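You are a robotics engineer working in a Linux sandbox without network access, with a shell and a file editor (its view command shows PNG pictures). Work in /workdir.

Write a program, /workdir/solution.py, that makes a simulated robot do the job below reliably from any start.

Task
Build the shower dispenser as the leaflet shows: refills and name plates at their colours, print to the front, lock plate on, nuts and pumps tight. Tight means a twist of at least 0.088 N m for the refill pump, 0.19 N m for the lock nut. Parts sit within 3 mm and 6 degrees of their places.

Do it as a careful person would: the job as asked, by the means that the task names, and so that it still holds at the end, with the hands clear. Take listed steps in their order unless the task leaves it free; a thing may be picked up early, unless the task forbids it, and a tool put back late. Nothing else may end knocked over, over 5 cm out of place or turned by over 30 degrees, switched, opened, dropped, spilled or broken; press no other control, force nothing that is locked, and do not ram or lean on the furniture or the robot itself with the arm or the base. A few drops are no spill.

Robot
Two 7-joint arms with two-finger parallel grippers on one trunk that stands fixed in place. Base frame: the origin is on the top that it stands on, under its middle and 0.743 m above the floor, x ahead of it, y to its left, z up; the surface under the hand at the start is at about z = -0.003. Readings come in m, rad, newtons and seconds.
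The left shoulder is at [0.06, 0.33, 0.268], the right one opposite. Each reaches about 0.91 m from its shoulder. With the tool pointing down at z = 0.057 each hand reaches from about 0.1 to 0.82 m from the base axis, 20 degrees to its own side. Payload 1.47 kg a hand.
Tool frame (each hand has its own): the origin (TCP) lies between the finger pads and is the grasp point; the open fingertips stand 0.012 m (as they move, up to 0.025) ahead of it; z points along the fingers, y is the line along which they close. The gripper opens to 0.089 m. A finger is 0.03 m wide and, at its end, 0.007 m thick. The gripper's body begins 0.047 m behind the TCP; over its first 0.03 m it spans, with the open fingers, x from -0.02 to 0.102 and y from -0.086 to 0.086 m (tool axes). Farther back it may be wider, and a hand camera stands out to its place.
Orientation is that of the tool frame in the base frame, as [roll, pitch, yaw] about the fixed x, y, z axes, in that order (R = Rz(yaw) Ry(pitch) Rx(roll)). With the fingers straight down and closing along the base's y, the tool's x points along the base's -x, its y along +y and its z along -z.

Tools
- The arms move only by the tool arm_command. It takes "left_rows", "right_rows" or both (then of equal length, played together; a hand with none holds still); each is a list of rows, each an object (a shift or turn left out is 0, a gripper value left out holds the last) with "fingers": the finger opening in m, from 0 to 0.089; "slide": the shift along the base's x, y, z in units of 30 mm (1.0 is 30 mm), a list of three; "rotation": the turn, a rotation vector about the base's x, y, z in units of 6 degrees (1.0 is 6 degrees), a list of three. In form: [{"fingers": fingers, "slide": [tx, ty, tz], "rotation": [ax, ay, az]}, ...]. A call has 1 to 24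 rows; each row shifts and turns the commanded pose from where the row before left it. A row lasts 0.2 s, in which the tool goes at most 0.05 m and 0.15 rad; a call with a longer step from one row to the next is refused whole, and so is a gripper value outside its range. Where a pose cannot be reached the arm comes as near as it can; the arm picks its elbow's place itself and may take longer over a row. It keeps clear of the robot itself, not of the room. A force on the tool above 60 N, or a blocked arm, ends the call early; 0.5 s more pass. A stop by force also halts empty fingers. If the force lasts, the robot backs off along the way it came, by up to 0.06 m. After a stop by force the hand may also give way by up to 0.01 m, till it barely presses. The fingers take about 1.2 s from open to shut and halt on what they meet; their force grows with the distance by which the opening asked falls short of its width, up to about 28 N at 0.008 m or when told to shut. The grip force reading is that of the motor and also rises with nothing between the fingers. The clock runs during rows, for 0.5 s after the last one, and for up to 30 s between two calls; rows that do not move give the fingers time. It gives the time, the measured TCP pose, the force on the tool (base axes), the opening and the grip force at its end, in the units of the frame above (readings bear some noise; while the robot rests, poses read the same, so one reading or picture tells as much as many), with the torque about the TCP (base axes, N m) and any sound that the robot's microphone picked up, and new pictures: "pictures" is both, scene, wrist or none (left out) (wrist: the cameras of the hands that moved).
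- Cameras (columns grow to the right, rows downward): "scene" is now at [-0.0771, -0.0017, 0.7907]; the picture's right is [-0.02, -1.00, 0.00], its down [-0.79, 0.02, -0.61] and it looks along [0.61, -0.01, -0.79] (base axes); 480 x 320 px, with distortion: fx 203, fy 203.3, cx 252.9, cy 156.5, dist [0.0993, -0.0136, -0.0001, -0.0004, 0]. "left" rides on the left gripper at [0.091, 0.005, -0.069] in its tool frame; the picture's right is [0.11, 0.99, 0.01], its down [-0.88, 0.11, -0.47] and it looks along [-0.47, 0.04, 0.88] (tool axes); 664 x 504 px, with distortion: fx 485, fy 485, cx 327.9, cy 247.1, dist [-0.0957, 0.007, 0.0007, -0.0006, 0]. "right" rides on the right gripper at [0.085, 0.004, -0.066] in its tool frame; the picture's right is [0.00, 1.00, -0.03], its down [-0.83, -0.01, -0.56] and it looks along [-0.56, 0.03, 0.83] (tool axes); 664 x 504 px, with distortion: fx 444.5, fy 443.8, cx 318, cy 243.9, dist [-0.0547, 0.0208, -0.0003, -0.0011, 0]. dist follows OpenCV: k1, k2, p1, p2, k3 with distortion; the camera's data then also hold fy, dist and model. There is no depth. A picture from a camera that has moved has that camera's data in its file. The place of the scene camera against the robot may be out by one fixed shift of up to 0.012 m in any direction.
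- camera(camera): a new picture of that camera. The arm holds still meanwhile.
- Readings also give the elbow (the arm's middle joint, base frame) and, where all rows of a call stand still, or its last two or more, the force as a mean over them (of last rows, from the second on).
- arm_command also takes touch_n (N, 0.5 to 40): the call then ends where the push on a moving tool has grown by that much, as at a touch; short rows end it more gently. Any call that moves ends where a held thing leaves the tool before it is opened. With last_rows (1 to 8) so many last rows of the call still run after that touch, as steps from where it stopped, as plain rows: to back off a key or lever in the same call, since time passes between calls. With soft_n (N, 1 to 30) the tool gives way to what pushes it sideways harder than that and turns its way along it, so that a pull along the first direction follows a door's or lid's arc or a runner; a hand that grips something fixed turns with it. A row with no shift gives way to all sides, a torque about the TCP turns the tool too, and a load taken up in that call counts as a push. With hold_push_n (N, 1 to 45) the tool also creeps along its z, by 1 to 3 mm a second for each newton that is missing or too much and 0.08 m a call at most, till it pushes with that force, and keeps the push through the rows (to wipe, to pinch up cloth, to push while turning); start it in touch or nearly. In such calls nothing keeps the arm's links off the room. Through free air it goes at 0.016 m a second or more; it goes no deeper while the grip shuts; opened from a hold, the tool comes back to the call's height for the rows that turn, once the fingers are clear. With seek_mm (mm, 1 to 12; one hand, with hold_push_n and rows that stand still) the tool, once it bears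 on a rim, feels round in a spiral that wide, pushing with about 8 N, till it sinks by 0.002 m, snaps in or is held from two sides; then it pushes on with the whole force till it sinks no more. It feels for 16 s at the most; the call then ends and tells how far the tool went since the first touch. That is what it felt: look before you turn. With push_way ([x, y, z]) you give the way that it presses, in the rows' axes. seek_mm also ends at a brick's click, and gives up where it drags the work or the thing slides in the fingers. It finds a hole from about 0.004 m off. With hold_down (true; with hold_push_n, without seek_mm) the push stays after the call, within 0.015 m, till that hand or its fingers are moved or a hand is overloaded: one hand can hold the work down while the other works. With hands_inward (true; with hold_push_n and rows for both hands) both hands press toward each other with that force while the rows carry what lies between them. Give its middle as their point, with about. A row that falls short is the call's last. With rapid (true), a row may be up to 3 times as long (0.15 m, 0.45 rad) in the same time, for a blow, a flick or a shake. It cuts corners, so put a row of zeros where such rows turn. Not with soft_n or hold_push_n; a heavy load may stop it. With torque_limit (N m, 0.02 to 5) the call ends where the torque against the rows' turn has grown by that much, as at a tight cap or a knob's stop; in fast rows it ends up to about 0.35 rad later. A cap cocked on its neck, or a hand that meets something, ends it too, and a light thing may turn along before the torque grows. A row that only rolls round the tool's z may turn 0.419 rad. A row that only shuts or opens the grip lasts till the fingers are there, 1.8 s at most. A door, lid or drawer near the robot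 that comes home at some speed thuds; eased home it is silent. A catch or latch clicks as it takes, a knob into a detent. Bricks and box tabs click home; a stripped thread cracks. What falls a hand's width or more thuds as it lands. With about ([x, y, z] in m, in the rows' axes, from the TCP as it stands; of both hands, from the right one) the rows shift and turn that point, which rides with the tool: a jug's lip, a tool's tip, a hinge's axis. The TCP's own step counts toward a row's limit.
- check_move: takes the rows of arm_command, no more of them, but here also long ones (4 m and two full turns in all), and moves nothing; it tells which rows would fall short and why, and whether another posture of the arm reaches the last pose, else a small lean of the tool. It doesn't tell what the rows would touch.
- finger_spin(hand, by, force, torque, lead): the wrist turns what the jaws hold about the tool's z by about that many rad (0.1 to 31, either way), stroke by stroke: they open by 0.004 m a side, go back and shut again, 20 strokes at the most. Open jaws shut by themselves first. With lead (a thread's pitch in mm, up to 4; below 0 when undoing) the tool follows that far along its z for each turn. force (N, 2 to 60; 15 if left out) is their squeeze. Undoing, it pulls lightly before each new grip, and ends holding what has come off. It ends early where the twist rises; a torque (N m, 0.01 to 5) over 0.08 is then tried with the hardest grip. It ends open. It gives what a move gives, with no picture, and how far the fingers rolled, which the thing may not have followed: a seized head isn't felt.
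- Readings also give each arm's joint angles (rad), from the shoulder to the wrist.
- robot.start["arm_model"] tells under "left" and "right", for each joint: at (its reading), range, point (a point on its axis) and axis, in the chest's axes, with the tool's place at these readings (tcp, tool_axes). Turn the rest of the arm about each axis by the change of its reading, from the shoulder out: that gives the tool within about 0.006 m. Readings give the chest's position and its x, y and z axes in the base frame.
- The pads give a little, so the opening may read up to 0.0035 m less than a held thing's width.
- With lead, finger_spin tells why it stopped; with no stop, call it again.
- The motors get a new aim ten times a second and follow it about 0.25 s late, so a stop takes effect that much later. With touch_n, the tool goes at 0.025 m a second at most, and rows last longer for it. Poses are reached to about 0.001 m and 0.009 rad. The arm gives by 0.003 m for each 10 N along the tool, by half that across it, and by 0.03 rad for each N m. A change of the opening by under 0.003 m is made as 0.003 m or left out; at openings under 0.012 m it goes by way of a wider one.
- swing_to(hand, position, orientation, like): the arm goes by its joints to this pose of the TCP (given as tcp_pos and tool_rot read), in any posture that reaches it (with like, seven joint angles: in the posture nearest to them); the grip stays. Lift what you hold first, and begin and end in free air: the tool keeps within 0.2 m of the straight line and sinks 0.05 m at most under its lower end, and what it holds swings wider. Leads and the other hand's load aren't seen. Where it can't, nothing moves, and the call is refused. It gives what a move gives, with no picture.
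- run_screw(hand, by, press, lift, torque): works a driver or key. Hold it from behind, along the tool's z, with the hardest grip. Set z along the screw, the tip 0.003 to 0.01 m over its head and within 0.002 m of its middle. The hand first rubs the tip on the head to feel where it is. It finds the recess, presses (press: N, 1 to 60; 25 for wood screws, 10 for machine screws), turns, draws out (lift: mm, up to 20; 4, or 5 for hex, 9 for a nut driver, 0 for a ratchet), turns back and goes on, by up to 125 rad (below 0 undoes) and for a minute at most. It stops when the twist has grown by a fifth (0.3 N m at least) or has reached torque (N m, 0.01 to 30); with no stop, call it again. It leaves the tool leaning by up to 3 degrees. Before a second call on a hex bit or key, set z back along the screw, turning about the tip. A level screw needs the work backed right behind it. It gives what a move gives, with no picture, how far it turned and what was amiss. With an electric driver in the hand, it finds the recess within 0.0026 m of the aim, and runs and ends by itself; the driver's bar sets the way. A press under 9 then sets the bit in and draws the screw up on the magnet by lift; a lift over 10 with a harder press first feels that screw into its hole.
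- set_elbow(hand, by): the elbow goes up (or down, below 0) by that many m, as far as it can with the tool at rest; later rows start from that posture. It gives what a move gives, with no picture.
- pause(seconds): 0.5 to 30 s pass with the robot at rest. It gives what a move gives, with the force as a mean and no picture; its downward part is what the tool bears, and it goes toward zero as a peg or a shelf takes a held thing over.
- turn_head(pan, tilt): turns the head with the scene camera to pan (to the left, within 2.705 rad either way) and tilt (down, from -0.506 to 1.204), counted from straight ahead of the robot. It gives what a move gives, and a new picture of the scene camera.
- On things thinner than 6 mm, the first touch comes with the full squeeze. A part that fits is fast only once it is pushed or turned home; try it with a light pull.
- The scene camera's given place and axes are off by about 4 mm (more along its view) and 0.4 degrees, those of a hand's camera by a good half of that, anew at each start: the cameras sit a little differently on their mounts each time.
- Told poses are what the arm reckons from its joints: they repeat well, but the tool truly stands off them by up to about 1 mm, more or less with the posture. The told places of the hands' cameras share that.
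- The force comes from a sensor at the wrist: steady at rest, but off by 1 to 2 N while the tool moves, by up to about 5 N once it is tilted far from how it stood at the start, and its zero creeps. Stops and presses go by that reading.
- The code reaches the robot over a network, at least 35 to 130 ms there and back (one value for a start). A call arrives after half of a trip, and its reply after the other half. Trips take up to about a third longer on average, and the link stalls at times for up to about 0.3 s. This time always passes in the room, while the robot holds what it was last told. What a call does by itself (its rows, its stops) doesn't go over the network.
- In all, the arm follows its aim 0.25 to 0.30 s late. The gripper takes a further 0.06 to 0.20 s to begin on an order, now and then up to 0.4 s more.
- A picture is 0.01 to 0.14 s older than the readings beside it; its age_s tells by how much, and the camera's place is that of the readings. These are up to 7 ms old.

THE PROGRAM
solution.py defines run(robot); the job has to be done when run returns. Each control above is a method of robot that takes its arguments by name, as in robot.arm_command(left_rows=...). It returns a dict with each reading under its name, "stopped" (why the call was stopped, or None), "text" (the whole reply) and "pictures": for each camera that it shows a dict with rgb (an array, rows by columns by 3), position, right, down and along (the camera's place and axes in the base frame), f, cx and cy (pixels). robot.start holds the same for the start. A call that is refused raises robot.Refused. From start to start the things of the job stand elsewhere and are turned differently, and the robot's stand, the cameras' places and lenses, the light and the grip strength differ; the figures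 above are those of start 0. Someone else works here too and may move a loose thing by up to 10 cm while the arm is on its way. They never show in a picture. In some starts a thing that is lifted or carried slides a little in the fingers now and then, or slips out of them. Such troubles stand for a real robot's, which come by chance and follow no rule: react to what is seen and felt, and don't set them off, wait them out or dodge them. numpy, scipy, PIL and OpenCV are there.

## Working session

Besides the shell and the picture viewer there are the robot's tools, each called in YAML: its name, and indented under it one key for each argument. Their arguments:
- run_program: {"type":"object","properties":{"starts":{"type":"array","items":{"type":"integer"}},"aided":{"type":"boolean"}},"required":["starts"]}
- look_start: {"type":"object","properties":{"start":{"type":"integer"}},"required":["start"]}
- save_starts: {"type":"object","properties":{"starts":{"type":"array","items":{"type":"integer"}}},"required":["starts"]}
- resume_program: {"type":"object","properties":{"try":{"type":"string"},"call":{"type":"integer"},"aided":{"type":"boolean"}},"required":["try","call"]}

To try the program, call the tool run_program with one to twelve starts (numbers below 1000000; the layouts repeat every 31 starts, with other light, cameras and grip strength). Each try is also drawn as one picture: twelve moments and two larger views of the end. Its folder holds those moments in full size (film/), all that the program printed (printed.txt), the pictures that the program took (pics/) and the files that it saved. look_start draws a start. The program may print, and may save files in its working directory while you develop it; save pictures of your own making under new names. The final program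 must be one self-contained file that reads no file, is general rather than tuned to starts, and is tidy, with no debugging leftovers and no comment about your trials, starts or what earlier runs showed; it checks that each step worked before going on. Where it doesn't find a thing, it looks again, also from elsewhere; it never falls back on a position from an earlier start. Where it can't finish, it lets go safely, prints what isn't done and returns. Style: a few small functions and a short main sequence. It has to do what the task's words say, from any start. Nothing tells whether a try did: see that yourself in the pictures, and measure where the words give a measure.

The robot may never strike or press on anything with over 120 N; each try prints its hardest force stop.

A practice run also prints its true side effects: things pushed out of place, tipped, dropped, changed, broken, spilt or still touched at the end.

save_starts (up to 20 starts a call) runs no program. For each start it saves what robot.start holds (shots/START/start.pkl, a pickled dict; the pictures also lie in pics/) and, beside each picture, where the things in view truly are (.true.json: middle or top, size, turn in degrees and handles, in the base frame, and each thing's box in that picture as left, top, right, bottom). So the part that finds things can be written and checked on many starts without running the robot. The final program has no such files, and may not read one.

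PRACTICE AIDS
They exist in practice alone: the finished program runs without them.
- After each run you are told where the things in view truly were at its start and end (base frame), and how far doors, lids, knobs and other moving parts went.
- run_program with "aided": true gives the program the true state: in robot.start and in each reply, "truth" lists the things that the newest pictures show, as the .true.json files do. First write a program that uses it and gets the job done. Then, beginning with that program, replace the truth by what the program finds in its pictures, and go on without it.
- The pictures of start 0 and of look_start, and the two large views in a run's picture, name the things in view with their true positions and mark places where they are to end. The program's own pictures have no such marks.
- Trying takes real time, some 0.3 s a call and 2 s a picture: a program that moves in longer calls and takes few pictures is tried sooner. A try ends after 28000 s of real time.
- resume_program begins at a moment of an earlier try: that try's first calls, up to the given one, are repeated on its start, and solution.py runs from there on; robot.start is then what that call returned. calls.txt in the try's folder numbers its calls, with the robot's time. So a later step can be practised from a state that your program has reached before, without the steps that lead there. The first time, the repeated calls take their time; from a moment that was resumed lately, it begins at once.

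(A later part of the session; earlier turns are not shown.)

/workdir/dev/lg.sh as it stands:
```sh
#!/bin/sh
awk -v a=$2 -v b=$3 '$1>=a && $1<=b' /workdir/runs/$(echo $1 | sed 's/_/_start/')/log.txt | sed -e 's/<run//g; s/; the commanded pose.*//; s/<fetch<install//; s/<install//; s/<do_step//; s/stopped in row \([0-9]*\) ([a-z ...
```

run_program:
  starts: [44,46,47,48,50,51,53,56,59,60,61,73]

```text
start 44: the program ran to its end; ended at 1464 s after 807 calls; force stops 0; side effects: none; picture: runs/028_start44/film.png
truly, at the start (base frame, m): dispenser stand middle [0.458, 0.091, 0.06], turned 123.0 degrees; shampoo refill middle [0.45, -0.232, 0.056], turned -11.0 degrees; shampoo plate middle [0.609, -0.111, 0.011], turned -68.0 degrees; conditioner refill middle [0.556, -0.233, 0.056], turned 106.0 degrees; conditioner plate middle [0.438, -0.106, 0.011], turned -78.0 degrees; body wash refill middle [0.645, -0.183, 0.056], turned 56.0 degrees; body wash plate middle [0.512, -0.103, 0.011], turned -81.0 degrees; lock plate middle [0.512, 0.443, 0.01], turned 150.0 degrees; lock nut middle [0.52, 0.377, 0.002], turned -59.0 degrees; lock nut middle [0.455, 0.404, 0.002], turned 115.0 degrees; refill pump middle [0.543, 0.297, 0.041], turned 76.0 degrees; refill pump middle [0.486, 0.316, 0.045], turned 76.0 degrees; refill pump middle [0.402, 0.338, 0.045], turned 76.0 degrees; pump tray middle [0.498, 0.376, 0.026], turned 76.0 degrees; shower dispenser leaflet middle [0.19, 0.013, 0.123], turned 90.0 degrees; bottle tray middle [0.547, -0.161, -0.002], turned 100.0 degrees
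truly, at the end (base frame, m): dispenser stand middle [0.457, 0.093, 0.06], turned 122.0 degrees; shampoo refill middle [0.475, 0.036, 0.066], turned 121.0 degrees; shampoo plate middle [0.523, 0.066, 0.021], turned 122.0 degrees; conditioner refill middle [0.445, 0.085, 0.066], turned 122.0 degrees; body wash refill middle [0.415, 0.134, 0.066], turned 122.0 degrees; lock plate middle [0.444, 0.086, 0.11], turned -58.0 degrees; lock nut middle [0.391, 0.17, 0.12], turned -95.0 degrees; lock nut middle [0.499, 0.0, 0.12], turned -117.0 degrees; refill pump middle [0.418, 0.136, 0.111], turned 123.0 degrees; refill pump middle [0.448, 0.087, 0.111], turned 124.0 degrees; refill pump middle [0.478, 0.038, 0.111], turned 122.0 degrees
805 The dispenser is built.
807 clock 1463.7 cpu 109

start 46: the program ran to its end; ended at 1807 s after 825 calls; force stops 0; side effects: none; picture: runs/028_start46/film.png
truly, at the start (base frame, m): dispenser stand middle [0.509, 0.034, 0.069], turned 46.0 degrees; shampoo refill middle [0.656, -0.264, 0.065], turned 110.0 degrees; shampoo plate middle [0.471, -0.152, 0.019], turned -75.0 degrees; conditioner refill middle [0.447, -0.283, 0.065], turned -131.0 degrees; conditioner plate middle [0.535, -0.171, 0.019], turned 87.0 degrees; body wash refill middle [0.539, -0.25, 0.065], turned 135.0 degrees; body wash plate middle [0.61, -0.175, 0.019], turned 87.0 degrees; lock plate middle [0.519, 0.392, 0.018], turned 41.0 degrees; lock nut middle [0.581, 0.335, 0.01], turned -110.0 degrees; lock nut middle [0.515, 0.297, 0.01], turned -75.0 degrees; refill pump middle [0.656, 0.305, 0.054], turned 114.0 degrees; refill pump middle [0.575, 0.267, 0.054], turned 73.0 degrees; refill pump middle [0.493, 0.232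, 0.054], turned 114.0 degrees; shower dispenser leaflet middle [0.219, 0.021, 0.131], turned 83.0 degrees; bottle tray middle [0.544, -0.22, 0.006], turned 89.0 degrees; pump tray middle [0.546, 0.324, 0.035], turned 114.0 degrees
truly, at the end (base frame, m): dispenser stand middle [0.51, 0.034, 0.069], turned 45.0 degrees; shampoo refill middle [0.458, 0.002, 0.076], turned 45.0 degrees; shampoo plate middle [0.498, -0.038, 0.03], turned 45.0 degrees; conditioner refill middle [0.5, 0.045, 0.076], turned 45.0 degrees; conditioner plate middle [0.54, 0.005, 0.03], turned 45.0 degrees; body wash refill middle [0.541, 0.086, 0.076], turned 44.0 degrees; body wash plate middle [0.582, 0.047, 0.03], turned 45.0 degrees; lock plate middle [0.499, 0.044, 0.12], turned 45.0 degrees; lock nut middle [0.572, 0.118, 0.14], turned -17.0 degrees; lock nut middle [0.605, 0.309, 0.01], turned -88.0 degrees; refill pump middle [0.656, 0.305, 0.054], turned 114.0 degrees; refill pump middle [0.575, 0.267, 0.054], turned 73.0 degrees; refill pump middle [0.493, 0.232, 0.054], turned 114.0 degrees
185 Once more, as the orange refill slipped out of the fingers.
360 Once more, as stopped in row 3 (left hand): the force on the tool changed by as much as was asked; the commanded pose now lies on the row's line, as far along as the tool
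394 Once more, as stopped in row 3 (left hand): the force on the tool changed by as much as was asked; the commanded pose now lies on the row's line, as far along as the tool
422 Once more, as the brass nut does not go into its seat.
438 Once more, as the brass nut does not go into its seat.
492 Once more, as the brass nut does not go into its seat.
519 Once more, as the brass nut does not go into its seat.
533 Once more, as the brass nut does not go into its seat.
587 Once more, as the brass nut does not go into its seat.
614 Once more, as the brass nut does not go into its seat.
629 Once more, as the brass nut does not go into its seat.
685 Once more, as the brass nut does not go into its seat.
712 Once more, as the brass nut does not go into its seat.
726 Once more, as the brass nut does not go into its seat.
782 Once more, as the brass nut does not go into its seat.
824 Stopped, as the brass nut is not where it was expected. Not fitted: brass nut, brass nut, pump, pump, pump.
825 clock 1807.3 cpu 394

start 47: the program ran to its end; ended at 1424 s after 744 calls; force stops 0; side effects: none; picture: runs/028_start47/film.png
truly, at the start (base frame, m): dispenser stand middle [0.423, 0.03, 0.062], turned 119.0 degrees; shampoo refill middle [0.413, -0.248, 0.058], turned -70.0 degrees; shampoo plate middle [0.569, -0.159, 0.017], turned 92.0 degrees; conditioner refill middle [0.592, -0.262, 0.058], turned 28.0 degrees; conditioner plate middle [0.417, -0.177, 0.017], turned 96.0 degrees; body wash refill middle [0.513, -0.271, 0.058], turned 25.0 degrees; body wash plate middle [0.497, -0.185, 0.017], turned -69.0 degrees; lock plate middle [0.506, 0.375, 0.016], turned 177.0 degrees; lock nut middle [0.535, 0.307, 0.009], turned 62.0 degrees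; lock nut middle [0.475, 0.314, 0.009], turned -15.0 degrees; refill pump middle [0.553, 0.235, 0.048], turned 73.0 degrees; refill pump middle [0.455, 0.267, 0.045], turned 55.0 degrees; refill pump middle [0.402, 0.281, 0.048], turned 73.0 degrees; pump tray middle [0.491, 0.312, 0.031], turned 73.0 degrees; shower dispenser leaflet middle [0.203, 0.059, 0.131], turned 88.0 degrees; bottle tray middle [0.507, -0.208, 0.005], turned 93.0 degrees
truly, at the end (base frame, m): dispenser stand middle [0.423, 0.03, 0.062], turned 119.0 degrees; shampoo refill middle [0.436, -0.023, 0.067], turned 119.0 degrees; shampoo plate middle [0.48, 0.002, 0.027], turned 119.0 degrees; conditioner refill middle [0.411, 0.023, 0.067], turned 119.0 degrees; body wash refill middle [0.386, 0.069, 0.067], turned 119.0 degrees; lock plate middle [0.411, 0.024, 0.107], turned 119.0 degrees; lock nut middle [0.366, 0.103, 0.116], turned 119.0 degrees; lock nut middle [0.456, -0.057, 0.116], turned 50.0 degrees; refill pump middle [0.389, 0.071, 0.108], turned 122.0 degrees; refill pump middle [0.414, 0.025, 0.108], turned 119.0 degrees; refill pump middle [0.439, -0.021, 0.108], turned 123.0 degrees
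742 The dispenser is built.
744 clock 1423.7 cpu 110

start 48: the program ran to its end; ended at 1672 s after 736 calls; force stops 0; side effects: none; picture: runs/028_start48/film.png
truly, at the start (base frame, m): dispenser stand middle [0.494, -0.009, 0.064], turned -3.0 degrees; shampoo refill middle [0.64, -0.299, 0.06], turned -65.0 degrees; shampoo plate middle [0.625, -0.166, 0.014], turned 94.0 degrees; conditioner refill middle [0.451, -0.279, 0.06], turned 15.0 degrees; conditioner plate middle [0.441, -0.163, 0.014], turned 91.0 degrees; body wash refill middle [0.532, -0.301, 0.06], turned -28.0 degrees; body wash plate middle [0.527, -0.186, 0.014], turned -75.0 degrees; lock plate middle [0.541, 0.344, 0.012], turned 179.0 degrees; lock nut middle [0.566, 0.26, 0.005], turned 154.0 degrees; lock nut middle [0.468, 0.271, 0.005], turned -176.0 degrees; refill pump middle [0.626, 0.212, 0.049], turned 87.0 degrees; refill pump middle [0.537, 0.217, 0.049], turned 87.0 degrees; refill pump middle [0.448, 0.221, 0.049], turned 65.0 degrees; shower dispenser leaflet middle [0.24, 0.074, 0.126], turned 81.0 degrees; bottle tray middle [0.549, -0.229, 0.0], turned 93.0 degrees; pump tray middle [0.536, 0.28, 0.03], turned 87.0 degrees
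truly, at the end (base frame, m): dispenser stand middle [0.494, -0.01, 0.064], turned -3.0 degrees; shampoo refill middle [0.435, 0.009, 0.07], turned -4.0 degrees; shampoo plate middle [0.625, -0.166, 0.014], turned 94.0 degrees; conditioner refill middle [0.494, 0.005, 0.07], turned -3.0 degrees; conditioner plate middle [0.534, -0.275, 0.0], turned 91.0 degrees; body wash refill middle [0.554, 0.001, 0.07], turned -4.0 degrees; body wash plate middle [0.557, -0.042, 0.019], turned -3.0 degrees; lock plate middle [0.541, 0.344, 0.012], turned 179.0 degrees; lock nut middle [0.566, 0.26, 0.005], turned 154.0 degrees; lock nut middle [0.468, 0.271, 0.005], turned -176.0 degrees; refill pump middle [0.626, 0.212, 0.049], turned 87.0 degrees; refill pump middle [0.537, 0.217, 0.049], turned 87.0 degrees; refill pump middle [0.448, 0.221, 0.049], turned 65.0 degrees
121 Once more, as the teal refill slipped out of the fingers.
255 Once more, as the teal name plate slipped out of the fingers.
314 Once more, as the teal name plate slipped out of the fingers.
407 Once more, as the purple name plate is not in its place.
484 Once more, as it found no way there; nothing moved.
538 Once more, as it found no way there; nothing moved.
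610 Once more, as it found no way there; nothing moved.
681 Once more, as it found no way there; nothing moved.
735 Stopped, as it found no way there; nothing moved. Not fitted: orange name plate, purple name plate, teal name plate, lock plate, brass nut, brass nut, pump, pump, pump.
736 clock 1672.1 cpu 651

start 50: the program ran to its end; ended at 1946 s after 854 calls; force stops 0; side effects: none; picture: runs/028_start50/film.png
truly, at the start (base frame, m): dispenser stand middle [0.525, 0.034, 0.06], turned -133.0 degrees; shampoo refill middle [0.592, -0.268, 0.056], turned -102.0 degrees; shampoo plate middle [0.539, -0.147, 0.011], turned 80.0 degrees; conditioner refill middle [0.525, -0.24, 0.056], turned -138.0 degrees; conditioner plate middle [0.427, -0.167, 0.011], turned 97.0 degrees; body wash refill middle [0.434, -0.246, 0.056], turned 30.0 degrees; body wash plate middle [0.626, -0.133, 0.011], turned 98.0 degrees; lock plate middle [0.49, 0.419, 0.01], turned -17.0 degrees; lock nut middle [0.521, 0.337, 0.003], turned 89.0 degrees; lock nut middle [0.437, 0.338, 0.003], turned -164.0 degrees; refill pump middle [0.574, 0.282, 0.045], turned 87.0 degrees; refill pump middle [0.488, 0.286, 0.045], turned 117.0 degrees; refill pump middle [0.401, 0.291, 0.045], turned 87.0 degrees; shower dispenser leaflet middle [0.202, 0.006, 0.124], turned 91.0 degrees; pump tray middle [0.487, 0.348, 0.027], turned 87.0 degrees; bottle tray middle [0.529, -0.208, -0.002], turned 93.0 degrees
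truly, at the end (base frame, m): dispenser stand middle [0.524, 0.036, 0.06], turned -132.0 degrees; shampoo refill middle [0.574, 0.069, 0.066], turned -133.0 degrees; shampoo plate middle [0.533, 0.106, 0.021], turned -132.0 degrees; conditioner refill middle [0.535, 0.026, 0.066], turned -132.0 degrees; conditioner plate middle [0.494, 0.063, 0.021], turned -132.0 degrees; body wash refill middle [0.496, -0.016, 0.066], turned -132.0 degrees; body wash plate middle [0.455, 0.02, 0.021], turned -132.0 degrees; lock plate middle [0.535, 0.027, 0.109], turned -132.0 degrees; lock nut middle [0.602, 0.1, 0.126], turned 11.0 degrees; lock nut middle [0.433, 0.336, 0.003], turned -164.0 degrees; refill pump middle [0.574, 0.282, 0.045], turned 87.0 degrees; refill pump middle [0.488, 0.286, 0.045], turned 117.0 degrees; refill pump middle [0.401, 0.291, 0.045], turned 87.0 degrees
329 Once more, as stopped in row 3 (left hand): the force on the tool changed by as much as was asked; the commanded pose now lies on the row's line, as far along as the tool
365 Once more, as stopped in row 3 (left hand): the force on the tool changed by as much as was asked; the commanded pose now lies on the row's line, as far along as the tool
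392 Once more, as the brass nut does not go into its seat.
407 Once more, as the brass nut does not go into its seat.
460 Once more, as the brass nut does not go into its seat.
487 Once more, as the brass nut does not go into its seat.
501 Once more, as the brass nut does not go into its seat.
555 Once more, as the brass nut does not go into its seat.
582 Once more, as the brass nut does not go into its seat.
598 Once more, as the brass nut does not go into its seat.
654 Once more, as the brass nut does not go into its seat.
682 Once more, as the brass nut does not go into its seat.
699 Once more, as the brass nut does not go into its seat.
756 Once more, as the brass nut does not go into its seat.
783 Once more, as the brass nut does not go into its seat.
799 Once more, as the brass nut does not go into its seat.
853 Stopped, as the brass nut does not go into its seat. Not fitted: brass nut, brass nut, pump, pump, pump.
854 clock 1945.7 cpu 373

start 51: the program ran to its end; ended at 2255 s after 1023 calls; force stops 0; side effects: none; picture: runs/028_start51/film.png
truly, at the start (base frame, m): dispenser stand middle [0.502, 0.071, 0.063], turned -86.0 degrees; shampoo refill middle [0.434, -0.224, 0.059], turned 168.0 degrees; shampoo plate middle [0.458, -0.141, 0.016], turned 97.0 degrees; conditioner refill middle [0.362, -0.24, 0.059], turned 156.0 degrees; conditioner plate middle [0.351, -0.125, 0.016], turned -102.0 degrees; body wash refill middle [0.503, -0.273, 0.059], turned 0.0 degrees; body wash plate middle [0.508, -0.164, 0.016], turned 88.0 degrees; lock plate middle [0.53, 0.42, 0.014], turned 2.0 degrees; lock nut middle [0.594, 0.352, 0.007], turned 97.0 degrees; lock nut middle [0.516, 0.342, 0.007], turned 30.0 degrees; refill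 pump middle [0.625, 0.295, 0.049], turned 93.0 degrees; refill pump middle [0.541, 0.291, 0.049], turned 96.0 degrees; refill pump middle [0.457, 0.286, 0.049], turned 93.0 degrees; shower dispenser leaflet middle [0.194, 0.064, 0.129], turned 86.0 degrees; bottle tray middle [0.441, -0.203, 0.003], turned 86.0 degrees; pump tray middle [0.535, 0.35, 0.031], turned 93.0 degrees
truly, at the end (base frame, m): dispenser stand middle [0.502, 0.073, 0.063], turned -85.0 degrees; shampoo refill middle [0.512, 0.13, 0.069], turned -85.0 degrees; shampoo plate middle [0.457, 0.126, 0.026], turned -85.0 degrees; conditioner refill middle [0.517, 0.075, 0.069], turned -85.0 degrees; conditioner plate middle [0.463, 0.069, 0.026], turned -85.0 degrees; body wash refill middle [0.52, 0.019, 0.069], turned -85.0 degrees; body wash plate middle [0.467, 0.013, 0.026], turned -85.0 degrees; lock plate middle [0.515, 0.075, 0.112], turned -86.0 degrees; lock nut middle [0.508, 0.172, 0.127], turned -40.0 degrees; lock nut middle [0.524, -0.024, 0.121], turned 159.0 degrees; refill pump middle [0.625, 0.295, 0.049], turned 93.0 degrees; refill pump middle [0.541, 0.291, 0.049], turned 96.0 degrees; refill pump middle [0.457, 0.286, 0.049], turned 93.0 degrees
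153 Once more, as the purple refill slipped out of the fingers.
341 Once more, as the orange name plate is not in its place.
441 Once more, as it found no way there; nothing moved.
512 Once more, as it found no way there; nothing moved.
584 Once more, as it found no way there; nothing moved.
792 Once more, as stopped in row 3 (left hand): the force on the tool changed by as much as was asked; the commanded pose now lies on the row's line, as far along as the tool
847 Once more, as stopped in row 1 (left hand): the force on the tool changed by as much as was asked; the commanded pose now lies on the row's line, as far along as the tool
882 Once more, as the brass nut is not where it was expected.
917 Once more, as the brass nut is not where it was expected.
952 Once more, as the brass nut is not where it was expected.
987 Once more, as the brass nut is not where it was expected.
1022 Stopped, as the brass nut is not where it was expected. Not fitted: brass nut, pump, pump, pump.
1023 clock 2255.2 cpu 553

start 53: the program ran to its end; ended at 1727 s after 799 calls; force stops 0; side effects: none; picture: runs/028_start53/film.png
truly, at the start (base frame, m): dispenser stand middle [0.484, -0.07, 0.057], turned -11.0 degrees; shampoo refill middle [0.444, -0.34, 0.053], turned -83.0 degrees; shampoo plate middle [0.365, -0.27, 0.013], turned -70.0 degrees; conditioner refill middle [0.374, -0.362, 0.053], turned -45.0 degrees; conditioner plate middle [0.524, -0.27, 0.013], turned -102.0 degrees; body wash refill middle [0.529, -0.37, 0.053], turned -93.0 degrees; body wash plate middle [0.445, -0.265, 0.013], turned -80.0 degrees; lock plate middle [0.521, 0.256, 0.011], turned -41.0 degrees; lock nut middle [0.514, 0.191, 0.005], turned 85.0 degrees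; lock nut middle [0.461, 0.242, 0.005], turned 90.0 degrees; refill pump middle [0.535, 0.117, 0.043], turned 60.0 degrees; refill pump middle [0.465, 0.156, 0.043], turned 17.0 degrees; refill pump middle [0.398, 0.196, 0.043], turned 60.0 degrees; bottle tray middle [0.462, -0.308, 0.0], turned 92.0 degrees; shower dispenser leaflet middle [0.181, -0.044, 0.127], turned 92.0 degrees; pump tray middle [0.491, 0.207, 0.026], turned 60.0 degrees
truly, at the end (base frame, m): dispenser stand middle [0.44, -0.061, 0.057], turned -15.0 degrees; shampoo refill middle [0.392, -0.035, 0.063], turned -15.0 degrees; shampoo plate middle [0.379, -0.083, 0.022], turned -15.0 degrees; conditioner refill middle [0.443, -0.048, 0.063], turned -15.0 degrees; conditioner plate middle [0.43, -0.097, 0.022], turned -15.0 degrees; body wash refill middle [0.494, -0.063, 0.063], turned -15.0 degrees; body wash plate middle [0.481, -0.11, 0.022], turned -15.0 degrees; lock plate middle [0.443, -0.049, 0.102], turned -15.0 degrees; lock nut middle [0.533, -0.072, 0.112], turned -12.0 degrees; lock nut middle [0.355, -0.024, 0.118], turned 82.0 degrees; refill pump middle [0.533, 0.114, 0.043], turned 47.0 degrees; refill pump middle [0.463, 0.151, 0.043], turned 19.0 degrees; refill pump middle [0.46, 0.129, 0.02], turned 174.0 degrees
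223 Once more, as the teal name plate slipped out of the fingers.
276 Once more, as no print is seen on the teal name plate.
437 Once more, as the brass nut is not where it was expected.
564 Once more, as something is in the way to the brass nut.
592 Once more, as the brass nut does not go into its seat.
597 Once more, as the stand is not where it was expected.
606 Once more, as stopped in row 8 (right hand): the force on the tool changed by as much as was asked; the commanded pose now lies on the row's line, as far along as the too
612 Once more, as stopped in row 8 (right hand): the force on the tool changed by as much as was asked; the commanded pose now lies on the row's line, as far along as the too
658 Once more, as the stand is not where it was expected.
693 Once more, as the brass nut is not where it was expected.
728 Once more, as the brass nut is not where it was expected.
763 Once more, as the brass nut is not where it was expected.
798 Stopped, as the brass nut is not where it was expected. Not fitted: brass nut, pump, pump, pump.
799 clock 1727.1 cpu 741

start 56: the program ran to its end; ended at 2221 s after 1087 calls; force stops 0; side effects: none; picture: runs/028_start56/film.png
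truly, at the start (base frame, m): dispenser stand middle [0.436, -0.008, 0.063], turned 7.0 degrees; shampoo refill middle [0.525, -0.29, 0.059], turned -109.0 degrees; shampoo plate middle [0.445, -0.172, 0.015], turned 101.0 degrees; conditioner refill middle [0.353, -0.257, 0.059], turned -52.0 degrees; conditioner plate middle [0.366, -0.164, 0.015], turned 90.0 degrees; body wash refill middle [0.465, -0.245, 0.059], turned -18.0 degrees; body wash plate middle [0.556, -0.186, 0.015], turned -99.0 degrees; lock plate middle [0.518, 0.342, 0.013], turned -7.0 degrees; lock nut middle [0.524, 0.265, 0.006], turned 171.0 degrees; lock nut middle [0.485, 0.254, 0.006], turned -53.0 degrees; refill pump middle [0.563, 0.207, 0.044], turned 101.0 degrees; refill pump middle [0.505, 0.212, 0.048], turned 84.0 degrees; refill pump middle [0.421, 0.221, 0.048], turned 74.0 degrees; bottle tray middle [0.457, -0.214, 0.002], turned 83.0 degrees; pump tray middle [0.508, 0.272, 0.03], turned 84.0 degrees; shower dispenser leaflet middle [0.189, 0.045, 0.128], turned 79.0 degrees
truly, at the end (base frame, m): dispenser stand middle [0.42, -0.026, 0.063], turned 9.0 degrees; shampoo refill middle [0.363, -0.02, 0.069], turned 9.0 degrees; shampoo plate middle [0.37, -0.074, 0.025], turned 9.0 degrees; conditioner refill middle [0.419, -0.012, 0.069], turned 9.0 degrees; conditioner plate middle [0.426, -0.065, 0.025], turned 9.0 degrees; body wash refill middle [0.475, -0.004, 0.069], turned 9.0 degrees; body wash plate middle [0.483, -0.056, 0.025], turned 9.0 degrees; lock plate middle [0.419, -0.013, 0.111], turned -171.0 degrees; lock nut middle [0.516, 0.003, 0.121], turned -101.0 degrees; lock nut middle [0.321, -0.028, 0.121], turned -84.0 degrees; refill pump middle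 [0.563, 0.207, 0.044], turned 101.0 degrees; refill pump middle [0.506, 0.212, 0.048], turned 87.0 degrees; refill pump middle [0.472, -0.002, 0.117], turned -132.0 degrees
 along as the tool
852 Once more, as stopped in row 2 (left hand): the force on the tool changed by as much as was asked; the commanded pose now lies on the row's line, as far along as the tool
872 Once more, as stopped in row 2 (left hand): the force on the tool changed by as much as was asked; the commanded pose now lies on the row's line, as far along as the tool
879 Once more, as stopped in row 2 (left hand): the force on the tool changed by as much as was asked; the commanded pose now lies on the row's line, as far along as the tool
890 Once more, as stopped in row 7 (left hand): the force on the tool changed by as much as was asked; the commanded pose now lies on the row's line, as far along as the tool
928 Once more, as stopped in row 2 (left hand): the force on the tool changed by as much as was asked; the commanded pose now lies on the row's line, as far along as the tool
948 Once more, as stopped in row 2 (left hand): the force on the tool changed by as much as was asked; the commanded pose now lies on the row's line, as far along as the tool
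954 Once more, as stopped in row 2 (left hand): the force on the tool changed by as much as was asked; the commanded pose now lies on the row's line, as far along as the tool
966 Once more, as stopped in row 7 (left hand): the force on the tool changed by as much as was asked; the commanded pose now lies on the row's line, as far along as the tool
971 Once more, as stopped in row 8 (left hand): the force on the tool changed by as much as was asked; the commanded pose now lies on the row's line, as far along as the tool
1009 Once more, as stopped in row 2 (left hand): the force on the tool changed by as much as was asked; the commanded pose now lies on the row's line, as far along as the tool
1030 Once more, as stopped in row 2 (left hand): the force on the tool changed by as much as was asked; the commanded pose now lies on the row's line, as far along as the tool
1037 Once more, as stopped in row 2 (left hand): the force on the tool changed by as much as was asked; the commanded pose now lies on the row's line, as far along as the tool
1048 Once more, as stopped in row 7 (left hand): the force on the tool changed by as much as was asked; the commanded pose now lies on the row's line, as far along as the tool
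1086 Stopped, as stopped in row 2 (left hand): the force on the tool changed by as much as was asked; the commanded pose now lies on the row's line, as far along as the tool g
1087 clock 2220.6 cpu 540

start 59: the program ran to its end; ended at 1658 s after 734 calls; force stops 0; side effects: none; picture: runs/028_start59/film.png
truly, at the start (base frame, m): dispenser stand middle [0.497, -0.127, 0.057], turned 51.0 degrees; shampoo refill middle [0.506, -0.39, 0.053], turned -137.0 degrees; shampoo plate middle [0.51, -0.289, 0.011], turned 90.0 degrees; conditioner refill middle [0.575, -0.424, 0.053], turned 165.0 degrees; conditioner plate middle [0.396, -0.32, 0.011], turned -102.0 degrees; body wash refill middle [0.401, -0.391, 0.053], turned 23.0 degrees; body wash plate middle [0.589, -0.318, 0.011], turned 106.0 degrees; lock plate middle [0.519, 0.241, 0.01], turned -8.0 degrees; lock nut middle [0.572, 0.173, 0.003], turned -162.0 degrees; lock nut middle [0.47, 0.189, 0.003], turned -169.0 degrees; refill pump middle [0.602, 0.121, 0.043], turned 91.0 degrees; refill pump middle [0.522, 0.119, 0.043], turned 91.0 degrees; refill pump middle [0.442, 0.117, 0.043], turned 59.0 degrees; pump tray middle [0.517, 0.176, 0.026], turned 91.0 degrees; shower dispenser leaflet middle [0.218, -0.019, 0.125], turned 80.0 degrees; bottle tray middle [0.494, -0.36, -0.001], turned 90.0 degrees
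truly, at the end (base frame, m): dispenser stand middle [0.497, -0.127, 0.057], turned 51.0 degrees; shampoo refill middle [0.452, -0.16, 0.062], turned 51.0 degrees; shampoo plate middle [0.492, -0.192, 0.021], turned 51.0 degrees; conditioner refill middle [0.487, -0.118, 0.062], turned 51.0 degrees; conditioner plate middle [0.527, -0.151, 0.021], turned 51.0 degrees; body wash refill middle [0.521, -0.078, 0.062], turned 51.0 degrees; body wash plate middle [0.56, -0.109, 0.021], turned 51.0 degrees; lock plate middle [0.487, -0.118, 0.102], turned -129.0 degrees; lock nut middle [0.545, -0.046, 0.119], turned 152.0 degrees; lock nut middle [0.428, -0.191, 0.112], turned -43.0 degrees; refill pump middle [0.602, 0.121, 0.043], turned 91.0 degrees; refill pump middle [0.522, 0.119, 0.043], turned 91.0 degrees; refill pump middle [0.442, 0.117, 0.043], turned 59.0 degrees
325 Once more, as the lock plate slipped out of the fingers.
371 Once more, as the lock plate slipped out of the fingers.
432 Once more, as stopped in row 1 (left hand): the force on the tool changed by as much as was asked; the commanded pose now lies on the row's line, as far along as the tool
524 Once more, as stopped in row 3 (left hand): the force on the tool changed by as much as was asked; the commanded pose now lies on the row's line, as far along as the tool
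558 Once more, as stopped in row 3 (left hand): the force on the tool changed by as much as was asked; the commanded pose now lies on the row's line, as far along as the tool
593 Once more, as the brass nut is not where it was expected.
628 Once more, as the brass nut is not where it was expected.
663 Once more, as the brass nut is not where it was expected.
698 Once more, as the brass nut is not where it was expected.
733 Stopped, as the brass nut is not where it was expected. Not fitted: brass nut, pump, pump, pump.
734 clock 1658.1 cpu 889

start 60: the program ran to its end; ended at 1961 s after 1015 calls; force stops 0; side effects: none; picture: runs/028_start60/film.png
truly, at the start (base frame, m): dispenser stand middle [0.522, -0.08, 0.06], turned 149.0 degrees; shampoo refill middle [0.439, -0.387, 0.056], turned -148.0 degrees; shampoo plate middle [0.501, -0.3, 0.015], turned -71.0 degrees; conditioner refill middle [0.598, -0.399, 0.056], turned -149.0 degrees; conditioner plate middle [0.431, -0.307, 0.015], turned 98.0 degrees; body wash refill middle [0.515, -0.4, 0.056], turned 30.0 degrees; body wash plate middle [0.58, -0.281, 0.015], turned 118.0 degrees; lock plate middle [0.495, 0.249, 0.013], turned 0.0 degrees; lock nut middle [0.543, 0.175, 0.007], turned 128.0 degrees; lock nut middle [0.476, 0.186, 0.007], turned -32.0 degrees; refill pump middle [0.6, 0.141, 0.046], turned 98.0 degrees; refill pump middle [0.52, 0.13, 0.046], turned 98.0 degrees; refill pump middle [0.44, 0.119, 0.046], turned 129.0 degrees; pump tray middle [0.509, 0.186, 0.029], turned 98.0 degrees; shower dispenser leaflet middle [0.204, -0.012, 0.128], turned 92.0 degrees; bottle tray middle [0.528, -0.351, 0.002], turned 99.0 degrees
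truly, at the end (base frame, m): dispenser stand middle [0.519, -0.079, 0.06], turned 150.0 degrees; shampoo refill middle [0.558, -0.117, 0.066], turned 149.0 degrees; shampoo plate middle [0.585, -0.073, 0.024], turned 150.0 degrees; conditioner refill middle [0.512, -0.091, 0.066], turned 150.0 degrees; body wash refill middle [0.467, -0.063, 0.066], turned 150.0 degrees; body wash plate middle [0.491, -0.019, 0.024], turned 150.0 degrees; lock plate middle [0.513, -0.09, 0.106], turned -31.0 degrees; lock nut middle [0.431, -0.043, 0.115], turned 134.0 degrees; lock nut middle [0.593, -0.138, 0.115], turned 166.0 degrees; refill pump middle [0.577, -0.04, 0.013], turned 122.0 degrees; refill pump middle [0.516, -0.09, 0.117], turned 103.0 degrees; refill pump middle [0.56, -0.115, 0.107], turned 149.0 degrees
789 Once more, as stopped in row 1 (left hand): the force on the tool changed by as much as was asked; the commanded pose now lies on the row's line, as far along as the tool
810 Once more, as stopped in row 2 (left hand): the force on the tool changed by as much as was asked; the commanded pose now lies on the row's line, as far along as the tool
816 Once more, as stopped in row 2 (left hand): the force on the tool changed by as much as was asked; the commanded pose now lies on the row's line, as far along as the tool
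828 Once more, as stopped in row 7 (left hand): the force on the tool changed by as much as was asked; the commanded pose now lies on the row's line, as far along as the tool
833 Once more, as stopped in row 7 (left hand): the force on the tool changed by as much as was asked; the commanded pose now lies on the row's line, as far along as the tool
870 Once more, as stopped in row 2 (left hand): the force on the tool changed by as much as was asked; the commanded pose now lies on the row's line, as far along as the tool
906 Once more, as the pump is not where it was expected.
942 Once more, as the pump is not where it was expected.
978 Once more, as the pump is not where it was expected.
1014 Stopped, as the pump is not where it was expected. Not fitted: pump, pump.
1015 clock 1961.0 cpu 624

start 61: the program ran to its end; ended at 1008 s after 482 calls; force stops 0; side effects: none; picture: runs/028_start61/film.png
truly, at the start (base frame, m): dispenser stand middle [0.561, -0.052, 0.066], turned 16.0 degrees; shampoo refill middle [0.383, -0.35, 0.062], turned 152.0 degrees; shampoo plate middle [0.487, -0.252, 0.016], turned -93.0 degrees; conditioner refill middle [0.571, -0.354, 0.062], turned 8.0 degrees; conditioner plate middle [0.597, -0.254, 0.016], turned 85.0 degrees; body wash refill middle [0.475, -0.365, 0.062], turned 159.0 degrees; body wash plate middle [0.397, -0.257, 0.016], turned -94.0 degrees; lock plate middle [0.536, 0.32, 0.015], turned -11.0 degrees; lock nut middle [0.546, 0.234, 0.007], turned -26.0 degrees; lock nut middle [0.479, 0.279, 0.007], turned -3.0 degrees; refill pump middle [0.604, 0.175, 0.051], turned 101.0 degrees; refill pump middle [0.516, 0.19, 0.051], turned 80.0 degrees; refill pump middle [0.428, 0.205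, 0.051], turned 98.0 degrees; pump tray middle [0.523, 0.253, 0.032], turned 80.0 degrees; shower dispenser leaflet middle [0.217, 0.013, 0.128], turned 81.0 degrees; bottle tray middle [0.496, -0.306, 0.003], turned 88.0 degrees
truly, at the end (base frame, m): dispenser stand middle [0.561, -0.052, 0.066], turned 16.0 degrees; shampoo refill middle [0.5, -0.055, 0.073], turned 16.0 degrees; shampoo plate middle [0.486, -0.252, 0.016], turned -93.0 degrees; conditioner refill middle [0.557, -0.037, 0.073], turned 16.0 degrees; conditioner plate middle [0.572, -0.093, 0.033], turned 15.0 degrees; body wash refill middle [0.614, -0.021, 0.073], turned 16.0 degrees; body wash plate middle [0.63, -0.076, 0.027], turned 16.0 degrees; lock plate middle [0.536, 0.32, 0.015], turned -11.0 degrees; lock nut middle [0.546, 0.234, 0.007], turned -26.0 degrees; lock nut middle [0.479, 0.279, 0.007], turned -3.0 degrees; refill pump middle [0.604, 0.175, 0.051], turned 101.0 degrees; refill pump middle [0.516, 0.19, 0.051], turned 80.0 degrees; refill pump middle [0.428, 0.205, 0.051], turned 98.0 degrees
275 Once more, as the purple name plate is not in its place.
310 Once more, as the purple name plate is not where it was expected.
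345 Once more, as the purple name plate is not where it was expected.
400 Once more, as no print is seen on the purple name plate.
455 Once more, as no print is seen on the purple name plate.
481 Stopped, as the purple name plate is not where it was expected. Not fitted: orange name plate, purple name plate, lock plate, brass nut, brass nut, pump, pump, pump.
482 clock 1007.6 cpu 317

start 73: the program ran to its end; ended at 2164 s after 1053 calls; force stops 0; side effects: none; picture: runs/028_start73/film.png
truly, at the start (base frame, m): dispenser stand middle [0.585, 0.028, 0.07], turned 168.0 degrees; shampoo refill middle [0.608, -0.31, 0.065], turned -1.0 degrees; shampoo plate middle [0.537, -0.226, 0.02], turned -85.0 degrees; conditioner refill middle [0.441, -0.326, 0.065], turned -29.0 degrees; conditioner plate middle [0.446, -0.214, 0.02], turned 102.0 degrees; body wash refill middle [0.524, -0.307, 0.065], turned -49.0 degrees; body wash plate middle [0.613, -0.212, 0.02], turned -102.0 degrees; lock plate middle [0.583, 0.32, 0.018], turned -28.0 degrees; lock nut middle [0.615, 0.237, 0.011], turned 99.0 degrees; lock nut middle [0.55, 0.244, 0.011], turned 4.0 degrees; refill pump middle [0.66, 0.175, 0.054], turned 101.0 degrees; refill pump middle [0.572, 0.188, 0.054], turned 81.0 degrees; refill pump middle [0.484, 0.201, 0.054], turned 53.0 degrees; bottle tray middle [0.548, -0.256, 0.006], turned 89.0 degrees; yellow t-shirt middle [0.353, -0.482, 0.031], its own corners (two of the hem, then the upper outer ends) [[0.351, -0.402, 0.0], [0.357, -0.475, 0.0], [0.253, -0.527, 0.0], [0.432, -0.429, 0.0]], the middle of its top edge [0.328, -0.564, 0.004], 20% lying open; shower dispenser leaflet middle [0.226, -0.061, 0.131], turned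 87.0 degrees
truly, at the end (base frame, m): dispenser stand middle [0.58, 0.021, 0.07], turned 165.0 degrees; shampoo refill middle [0.634, -0.009, 0.076], turned 165.0 degrees; shampoo plate middle [0.649, 0.046, 0.03], turned 165.0 degrees; conditioner refill middle [0.577, 0.007, 0.076], turned 165.0 degrees; conditioner plate middle [0.592, 0.061, 0.03], turned 165.0 degrees; body wash refill middle [0.52, 0.023, 0.076], turned 164.0 degrees; body wash plate middle [0.534, 0.077, 0.03], turned 164.0 degrees; lock plate middle [0.576, 0.007, 0.12], turned -16.0 degrees; lock nut middle [0.676, -0.02, 0.131], turned 7.0 degrees; lock nut middle [0.477, 0.035, 0.131], turned -3.0 degrees; refill pump middle [0.66, 0.175, 0.054], turned 101.0 degrees; refill pump middle [0.572, 0.188, 0.054], turned 94.0 degrees; refill pump middle [0.637, -0.011, 0.127], turned 54.0 degrees
ar along as the tool
711 Once more, as stopped in row 2 (left hand): the force on the tool changed by as much as was asked; the commanded pose now lies on the row's line, as far along as the tool
757 Once more, as stopped in row 2 (left hand): the force on the tool changed by as much as was asked; the commanded pose now lies on the row's line, as far along as the tool
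778 Once more, as stopped in row 2 (left hand): the force on the tool changed by as much as was asked; the commanded pose now lies on the row's line, as far along as the tool
785 Once more, as stopped in row 2 (left hand): the force on the tool changed by as much as was asked; the commanded pose now lies on the row's line, as far along as the tool
830 Once more, as stopped in row 2 (left hand): the force on the tool changed by as much as was asked; the commanded pose now lies on the row's line, as far along as the tool
851 Once more, as stopped in row 2 (left hand): the force on the tool changed by as much as was asked; the commanded pose now lies on the row's line, as far along as the tool
858 Once more, as stopped in row 2 (left hand): the force on the tool changed by as much as was asked; the commanded pose now lies on the row's line, as far along as the tool
904 Once more, as stopped in row 2 (left hand): the force on the tool changed by as much as was asked; the commanded pose now lies on the row's line, as far along as the tool
926 Once more, as stopped in row 2 (left hand): the force on the tool changed by as much as was asked; the commanded pose now lies on the row's line, as far along as the tool
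933 Once more, as stopped in row 2 (left hand): the force on the tool changed by as much as was asked; the commanded pose now lies on the row's line, as far along as the tool
978 Once more, as stopped in row 2 (left hand): the force on the tool changed by as much as was asked; the commanded pose now lies on the row's line, as far along as the tool
1000 Once more, as stopped in row 2 (left hand): the force on the tool changed by as much as was asked; the commanded pose now lies on the row's line, as far along as the tool
1007 Once more, as stopped in row 2 (left hand): the force on the tool changed by as much as was asked; the commanded pose now lies on the row's line, as far along as the tool
1052 Stopped, as stopped in row 2 (left hand): the force on the tool changed by as much as was asked; the commanded pose now lies on the row's line, as far along as the tool g
1053 clock 2163.6 cpu 528
```

```bash
cd /workdir && dev/lg.sh 028_50 300 395 200
```

```text
300 581 swing<fly<travel l [522. 432.3 220.5] y90.0 F [-0.6, 1.0, 0.0] T 0.01 w64.0 [-0.1 0. -0.1 2. 0. 1.1 1.3] 
301 583 grip<look<inspect l [522.1 432. 220.4] y89.9 F [-0.5, 1.1, 0.0] T 0.0 w89.0 
304 588 swing<fly<travel l [521.8 206.1 220.3] y-90.1 F [-0.4, 1.1, 0.0] T 0.0 w89.0 [0.1 0. 0.1 2. -0. 1.1 -1.3] 
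306 589 FIT inspect brass nut 0.85 [522. 336.5 -3.8] [-7. 0.] d [0. 0.1 0.4] [0. 0. -0.1]
306 589 PLAN ('left', 'brass nut', array([90., 0.]), [(array([8.7, 50.8]), '1.4'), (array([12. , 50.8]), '1.2')]) dt0.0
307 596 swing<fly<travel l [521.8 336.5 220.1] y83.1 F [-0.5, 1.1, 0.0] T 0.01 w89.0 [-0. -0. -0. 2.1 0. 1.1 1.4] 
308 597 grip<pick l [521.8 336.5 220.2] y83.1 F [-0.6, 1.0, 0.0] T 0.01 w50.9 
309 605 move<descend<pick l [521.2 336.7 45.6] y83.1 F [-0.7, 1.2, 0.2] T 0.01 w50.9 
311 606 FIT pick brass nut 0.73 [521.7 336.6 -3.8] [-7. 0.] d [-0.3 0.1 0. ] [0. 0. 0.]
312 608 grip<pick l [521.5 336.7 46. ] y83.1 F [-0.7, 1.0, 0.1] T 0.0 w32.6 
313 610 pick l [521.9 337. 23. ] y83.1 F [-0.9, 1.1, 0.1] T 0.01 w32.6 
314 611 grip<pick l [522.1 337. 23.3] y83.1 F [-0.8, 0.9, 0.7] T 0.01 w27.2 
315 613 move<fly<travel l [521.6 337. 222.4] y83.1 F [-0.7, 1.3, -0.5] T 0.01 w27.2 
316 614 swing<fly<travel l [547.4 152.2 222.9] y46.4 F [-0.8, 1.2, -0.4] T 0.0 w27.2 [0.4 0.2 -0. 1.9 0. 1.1 1.2] 
318 616 FIT see_load<take_aim<insert brass nut 0.69 [547.9 152.8 194.7] [-43.4 0.1] d [0. -0. -0.7] [-0. 0. 0.]
318 616 FIT see_load<take_aim<insert brass nut 0.70 [547.9 152.8 194.7] [-43.4 0.3] d [-0. -0.1 -0.7] [-0.2 0.2 0. ]
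318 616 FIT sight_stand<take_aim<insert stand 0.85 [536.2 24.3 -8.8] [-133.3 0. ] d [-0.3 -0.7 0. ] [0. 0. 0.1]
319 618 move<fly<travel l [548.2 153.1 222.5] y46.6 F [-0.6, 1.1, -0.5] T 0.0 w27.2 
320 620 swing<fly<travel l [605.3 98.6 222.4] y46.6 F [-0.6, 1.4, 0.0] T 0.0 w27.2 [0.4 0.4 -0. 1.5 0. 1.2 1.2] 
321 623 move<descend<insert l [605.9 97.5 168.7] y46.6 F [-0.8, 1.3, -0.3] T 0.01 w27.2 
323 624 FIT see_load<take_aim<insert brass nut 0.70 [605.4 97.4 141.1] [-43.4 0.1] d [-0.1 0.1 0.2] [0. -0. -0.]
323 624 FIT see_load<take_aim<insert brass nut 0.72 [605.9 97.9 141.6] [-43.4 0.6] d [0.4 0.6 0.7] [0.5 -0.4 -0. ]
323 624 FIT sight_stand<take_aim<insert stand 0.83 [536.1 24.4 -8.8] [-133.3 0. ] d [-0.1 0.1 0. ] [0. 0. -0.1]
324 628 insert l [605.5 97.6 146.6] y46.6 F [-0.8, 1.1, 0.4] T 0.01 w27.2 STOP7 touch
325 630 grip<let_go<insert l [605.5 97.6 146.6] y46.6 F [-0.7, 1.1, 0.4] T 0.01 w51.2 
326 631 move<fly<travel l [605.5 97.8 219.9] y46.6 F [-0.7, 1.2, 0.2] T 0.0 w51.2 
327 633 swing<fly<travel l [605.8 97.9 220. ] y-28.4 F [-0.5, 1.2, 0.3] T 0.01 w51.2 [0.4 0.4 0. 1.5 -0. 1.2 -0.1] 
328 634 grip<screw<fasten l [605.8 97.8 219.9] y-28.3 F [-0.7, 1.4, 0.2] T 0.0 w39.0 
329 639 move<descend<screw l [605.5 97.2 143.2] y-28.3 F [-0.8, 1.0, 0.2] T 0.01 w39.0 STOP3 touch
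329 639 SETBACK move<descend<screw STOP3 touch
329 639 ## Once more, as STOP3 touch
330 640 move<fly<travel l [605.1 97.3 219.5] y-28.3 F [-1.0, 1.1, -0.2] T 0.01 w39.0 
331 641 swing<fly<travel l [605.4 97.2 219.6] y-28.3 F [-0.9, 1.1, 0.0] T 0.02 w39.0 [0.4 0.4 0. 1.5 -0. 1.2 -0.1] 
332 645 move<descend<screw l [606.2 97.3 143.2] y-28.3 F [-0.8, 1.4, 2.6] T 0.0 w39.0 STOP3 touch
332 645 SETBACK move<descend<screw STOP3 touch
332 645 FREED
333 647 move<fly<park l [604.6 97.5 219.9] y-28.3 F [-0.5, 1.1, 0.1] T 0.0 w39.0 
334 648 move<fly<park l [606.9 97.6 220.2] y-28.3 F [-0.9, 1.1, 0.3] T 0.0 w39.0 
335 650 swing<fly<park l [280.8 372.3 560.1] y45.8 F [-0.7, 1.4, 0.1] T 0.01 w39.0 [-0.2 -0.5 -0. 1.5 -0. 2.2 0.6] 
336 652 swing<fly<travel r [479.9 -109.7 339.9] y90.2 F [0.0, 0.4, 0.6] T -0.01 w48.6 [0.3 -0. 0.2 1.7 0. 1.4 -1.1] 
337 654 grip<look<look_over r [480.1 -109.7 340. ] y90.1 F [-0.1, 0.3, 0.6] T -0.01 w89.0 
340 658 swing<fly<travel r [610.7 -240.5 339.6] y0.0 F [0.2, 0.1, 0.2] T 0.0 w89.0 [0.2 0.3 -0.1 1.3 0. 1.5 0.2] 
343 661 swing<fly<travel r [480. -370.6 339.8] y-90.2 F [0.0, 0.3, 0.6] T 0.0 w89.0 [-0.1 -0.2 0. 1.9 0. 1.4 1.5] 
346 664 swing<fly<park r [281.1 -371.9 560.8] y-45.8 F [-0.4, 0.3, 1.0] T -0.01 w89.0 [-0.2 -0.5 0. 1.5 -0. 2.2 0.6] 
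347 666 swing<fly<travel l [480.3 370.2 340.3] y89.8 F [-0.9, 1.2, 0.2] T 0.01 w39.0 [-0.1 -0.2 0. 1.9 0. 1.4 1.5] 
348 668 grip<look<look_over l [480.4 370.3 340.4] y89.8 F [-0.9, 1.1, 0.5] T 0.01 w89.0 
351 672 swing<fly<travel l [609.8 239.4 340.3] y0.1 F [-1.0, 1.2, 0.3] T 0.01 w89.0 [0.1 0.3 0.1 1.3 -0. 1.5 0.2] 
354 675 swing<fly<travel l [479.8 109.3 339.7] y-90.1 F [-0.7, 1.0, 0.0] T 0.01 w89.0 [0.3 -0. 0.2 1.7 0. 1.4 -1.1] 
356 677 FIT survey stand 0.84 [536.1 25. -8.8] [-133.3 0. ] d [-0.1 0.6 0. ] [0. 0. -0.]
356 677 FIT detect<survey pump 0.78 [570.9 282.5 50.1] [86.8 0. ] d [0.9 -1.5 1.1] [0. 0. 3.4]
356 677 FIT detect<survey pump 0.77 [484.7 285. 50. ] [116.6 0. ] d [0.7 -1. 1. ] [0. 0. -2.6]
356 677 FIT detect<survey pump 0.73 [398.4 291. 50.3] [86.3 0. ] d [0.4 -1. 1.3] [0. 0. 2.9]
356 677 FIT detect<survey brass nut 0.75 [437.3 337.8 -4.3] [-0.3 0. ] d [1.3 -2.2 1.4] [0. 0. -0.3]
356 677 FIT detect<survey brass nut 0.46 [414.1 -345.2 -11.8] [0. 0.] d [-1.9 -3.2 -6.1] [0. 0. 0.]
357 699 swing<fly<travel l [479.9 130.1 340.6] y90.0 F [-0.9, 1.4, 0.2] T 0.0 w89.0 [0.2 -0. 0.2 1.8 0. 1.4 2. ] 
360 703 swing<fly<travel l [582.7 16.3 340.1] y-0.3 F [-0.8, 1.2, 0.1] T 0.0 w89.0 [0.6 0.5 -0. 1. 0. 1.6 0.5] 
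363 707 swing<fly<travel l [470.4 -120.2 340.2] y-90.2 F [-1.1, 1.2, 0.1] T 0.0 w89.0 [0.8 0.5 0.1 1. -0. 1.6 -0.7] 
365 708 FIT detect<survey brass nut 0.80 [437.7 337.4 -3.4] [-0. 0.] d [-0.3 -0.6 -9. ] [0. 0. -0.]
365 708 SURVEY ['pump', 'pump', 'pump', 'brass nut', 'brass nut'] dt35
365 708 ## Once more, as STOP3 touch
366 732 swing<fly<travel l [437.6 413.1 220. ] y89.9 F [-1.2, 0.9, 0.3] T 0.01 w89.0 [-0.3 -0.3 0.1 2.3 0. 1.1 1.3] 
369 737 swing<fly<travel l [436.2 207.2 220.7] y-90.1 F [-0.8, 1.3, 0.1] T 0.01 w89.0 [0.4 -0.2 -0.1 2.3 -0. 1.1 -1.2] 
371 738 FIT inspect brass nut 0.74 [437.2 338.7 -4.9] [6.4 0. ] d [-0.1 0.9 -0.6] [0. 0. -0.1]
371 738 PLAN ('left', 'brass nut', array([90. , 11.5]), [(array([12. , 50.8]), '1.5'), (array([11.9, 50.8]), '-2.1')]) dt0.0
372 744 swing<fly<travel l [437.3 343.3 220.3] y96.4 F [-0.7, 1.5, 0.4] T 0.03 w89.0 [-0.4 -0.3 0.3 2.4 0.3 1.1 1.4] 
373 746 grip<pick l [437.3 343.3 220.2] y96.4 F [-0.9, 1.5, 0.3] T 0.03 w50.9 
374 753 move<descend<pick l [437. 343.3 45.2] y96.4 F [-0.8, 1.5, 0.3] T 0.02 w50.9 
376 754 FIT pick brass nut 0.64 [436.6 338.5 -4.9] [6.4 0. ] d [-0.6 -0.2 0. ] [0. 0. 0.]
377 756 grip<pick l [437.1 343.5 45.4] y96.4 F [-0.7, 1.5, 0.5] T 0.03 w32.6 
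378 758 pick l [436. 343.8 24.3] y96.4 F [-1.0, 1.5, 0.5] T 0.03 w32.6 
379 759 grip<pick l [436.3 343. 24.7] y96.4 F [-0.7, 1.4, 0.5] T 0.03 w26.9 
380 762 move<fly<travel l [436. 343. 224.] y96.4 F [-0.8, 1.2, -0.3] T 0.02 w26.9 
381 767 swing<fly<travel l [559.4 163.4 224. ] y-148.3 F [-0.9, 1.2, -0.3] T -0.05 w26.9 [0.4 0.1 0. 2. -0.2 1. -2.1] 
383 768 FIT see_load<take_aim<insert brass nut 0.62 [563. 165.9 195.8] [121.8 0.3] d [-0.1 0.1 1.6] [-0. 0.1 0. ]
383 768 FIT see_load<take_aim<insert brass nut 0.63 [563.1 166. 195.8] [121.8 0.5] d [-0. 0.1 1.5] [-0.1 0.2 0. ]
383 768 FIT sight_stand<take_aim<insert stand 0.59 [537.3 24.9 -8.8] [-132.8 0. ] d [1.2 -0. 0. ] [0. 0. 0.6]
384 770 swing<fly<travel l [601.9 96.5 222.6] y-147.6 F [-1.0, 1.3, -0.4] T -0.04 w26.9 [0.5 0.3 -0. 1.7 -0.2 1. -2. ] 
385 774 move<descend<insert l [601.8 96.5 169.3] y-147.6 F [-0.9, 1.2, -0.1] T -0.04 w26.9 
387 775 FIT see_load<take_aim<insert brass nut 0.65 [605.6 98.9 140.8] [122.4 0.1] d [0. -0. 2.7] [-0. 0.1 -0. ]
387 775 FIT see_load<take_aim<insert brass nut 0.68 [607.1 100. 139.7] [122.4 0.5] d [1.6 1. 8.6] [0.3 -0.4 0. ]
387 775 FIT sight_stand<take_aim<insert stand 0.65 [536.8 25.4 -8.8] [-133.2 0. ] d [-0.5 0.4 0. ] [0. 0. -0.4]
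388 778 insert l [602.4 95.9 162.9] y-148.1 F [-0.9, 1.3, 0.9] T -0.04 w26.9 STOP4 touch
389 779 insert l [602.6 95.8 162.9] y-148.1 F [-1.3, 1.6, 3.4] T -0.04 w26.9 
391 780 FIT see_load<insert brass nut 0.67 [606.4 98.1 134.7] [121.9 0.2] d [-0. -0. 3.2] [-0. 0.1 -0. ]
391 780 FIT see_load<insert brass nut 0.68 [605.8 97.8 135. ] [121.9 0.6] d [-0.5 -0.3 0.5] [-0.3 0.5 0. ]
392 798 insert l [602.2 98.4 162.9] y-149.0 F [-2.0, 1.0, 4.8] T -0.04 w26.9 
392 798 TEXT ['the left tool went since the first touch: [-0.0004, 0.0027, 0.0]']
392 798 SETBACK insert the brass nut does not go into its seat
392 798 ## Once more, as the brass nut does not go into its seat.
393 799 move<fly<travel l [602. 98.8 220. ] y-148.4 F [-1.3, 1.1, -0.6] T -0.05 w26.9 
394 800 move<fly<travel l [602.3 95.7 222.7] y-147.8 F [-1.1, 1.0, -0.5] T -0.04 w26.9 
395 801 swing<fly<travel l [559.6 164.2 224.1] y-147.9 F [-1.1, 1.2, -0.4] T -0.05 w26.9 [0.4 0.1 -0. 2. -0.2 1. -2.1] 
```

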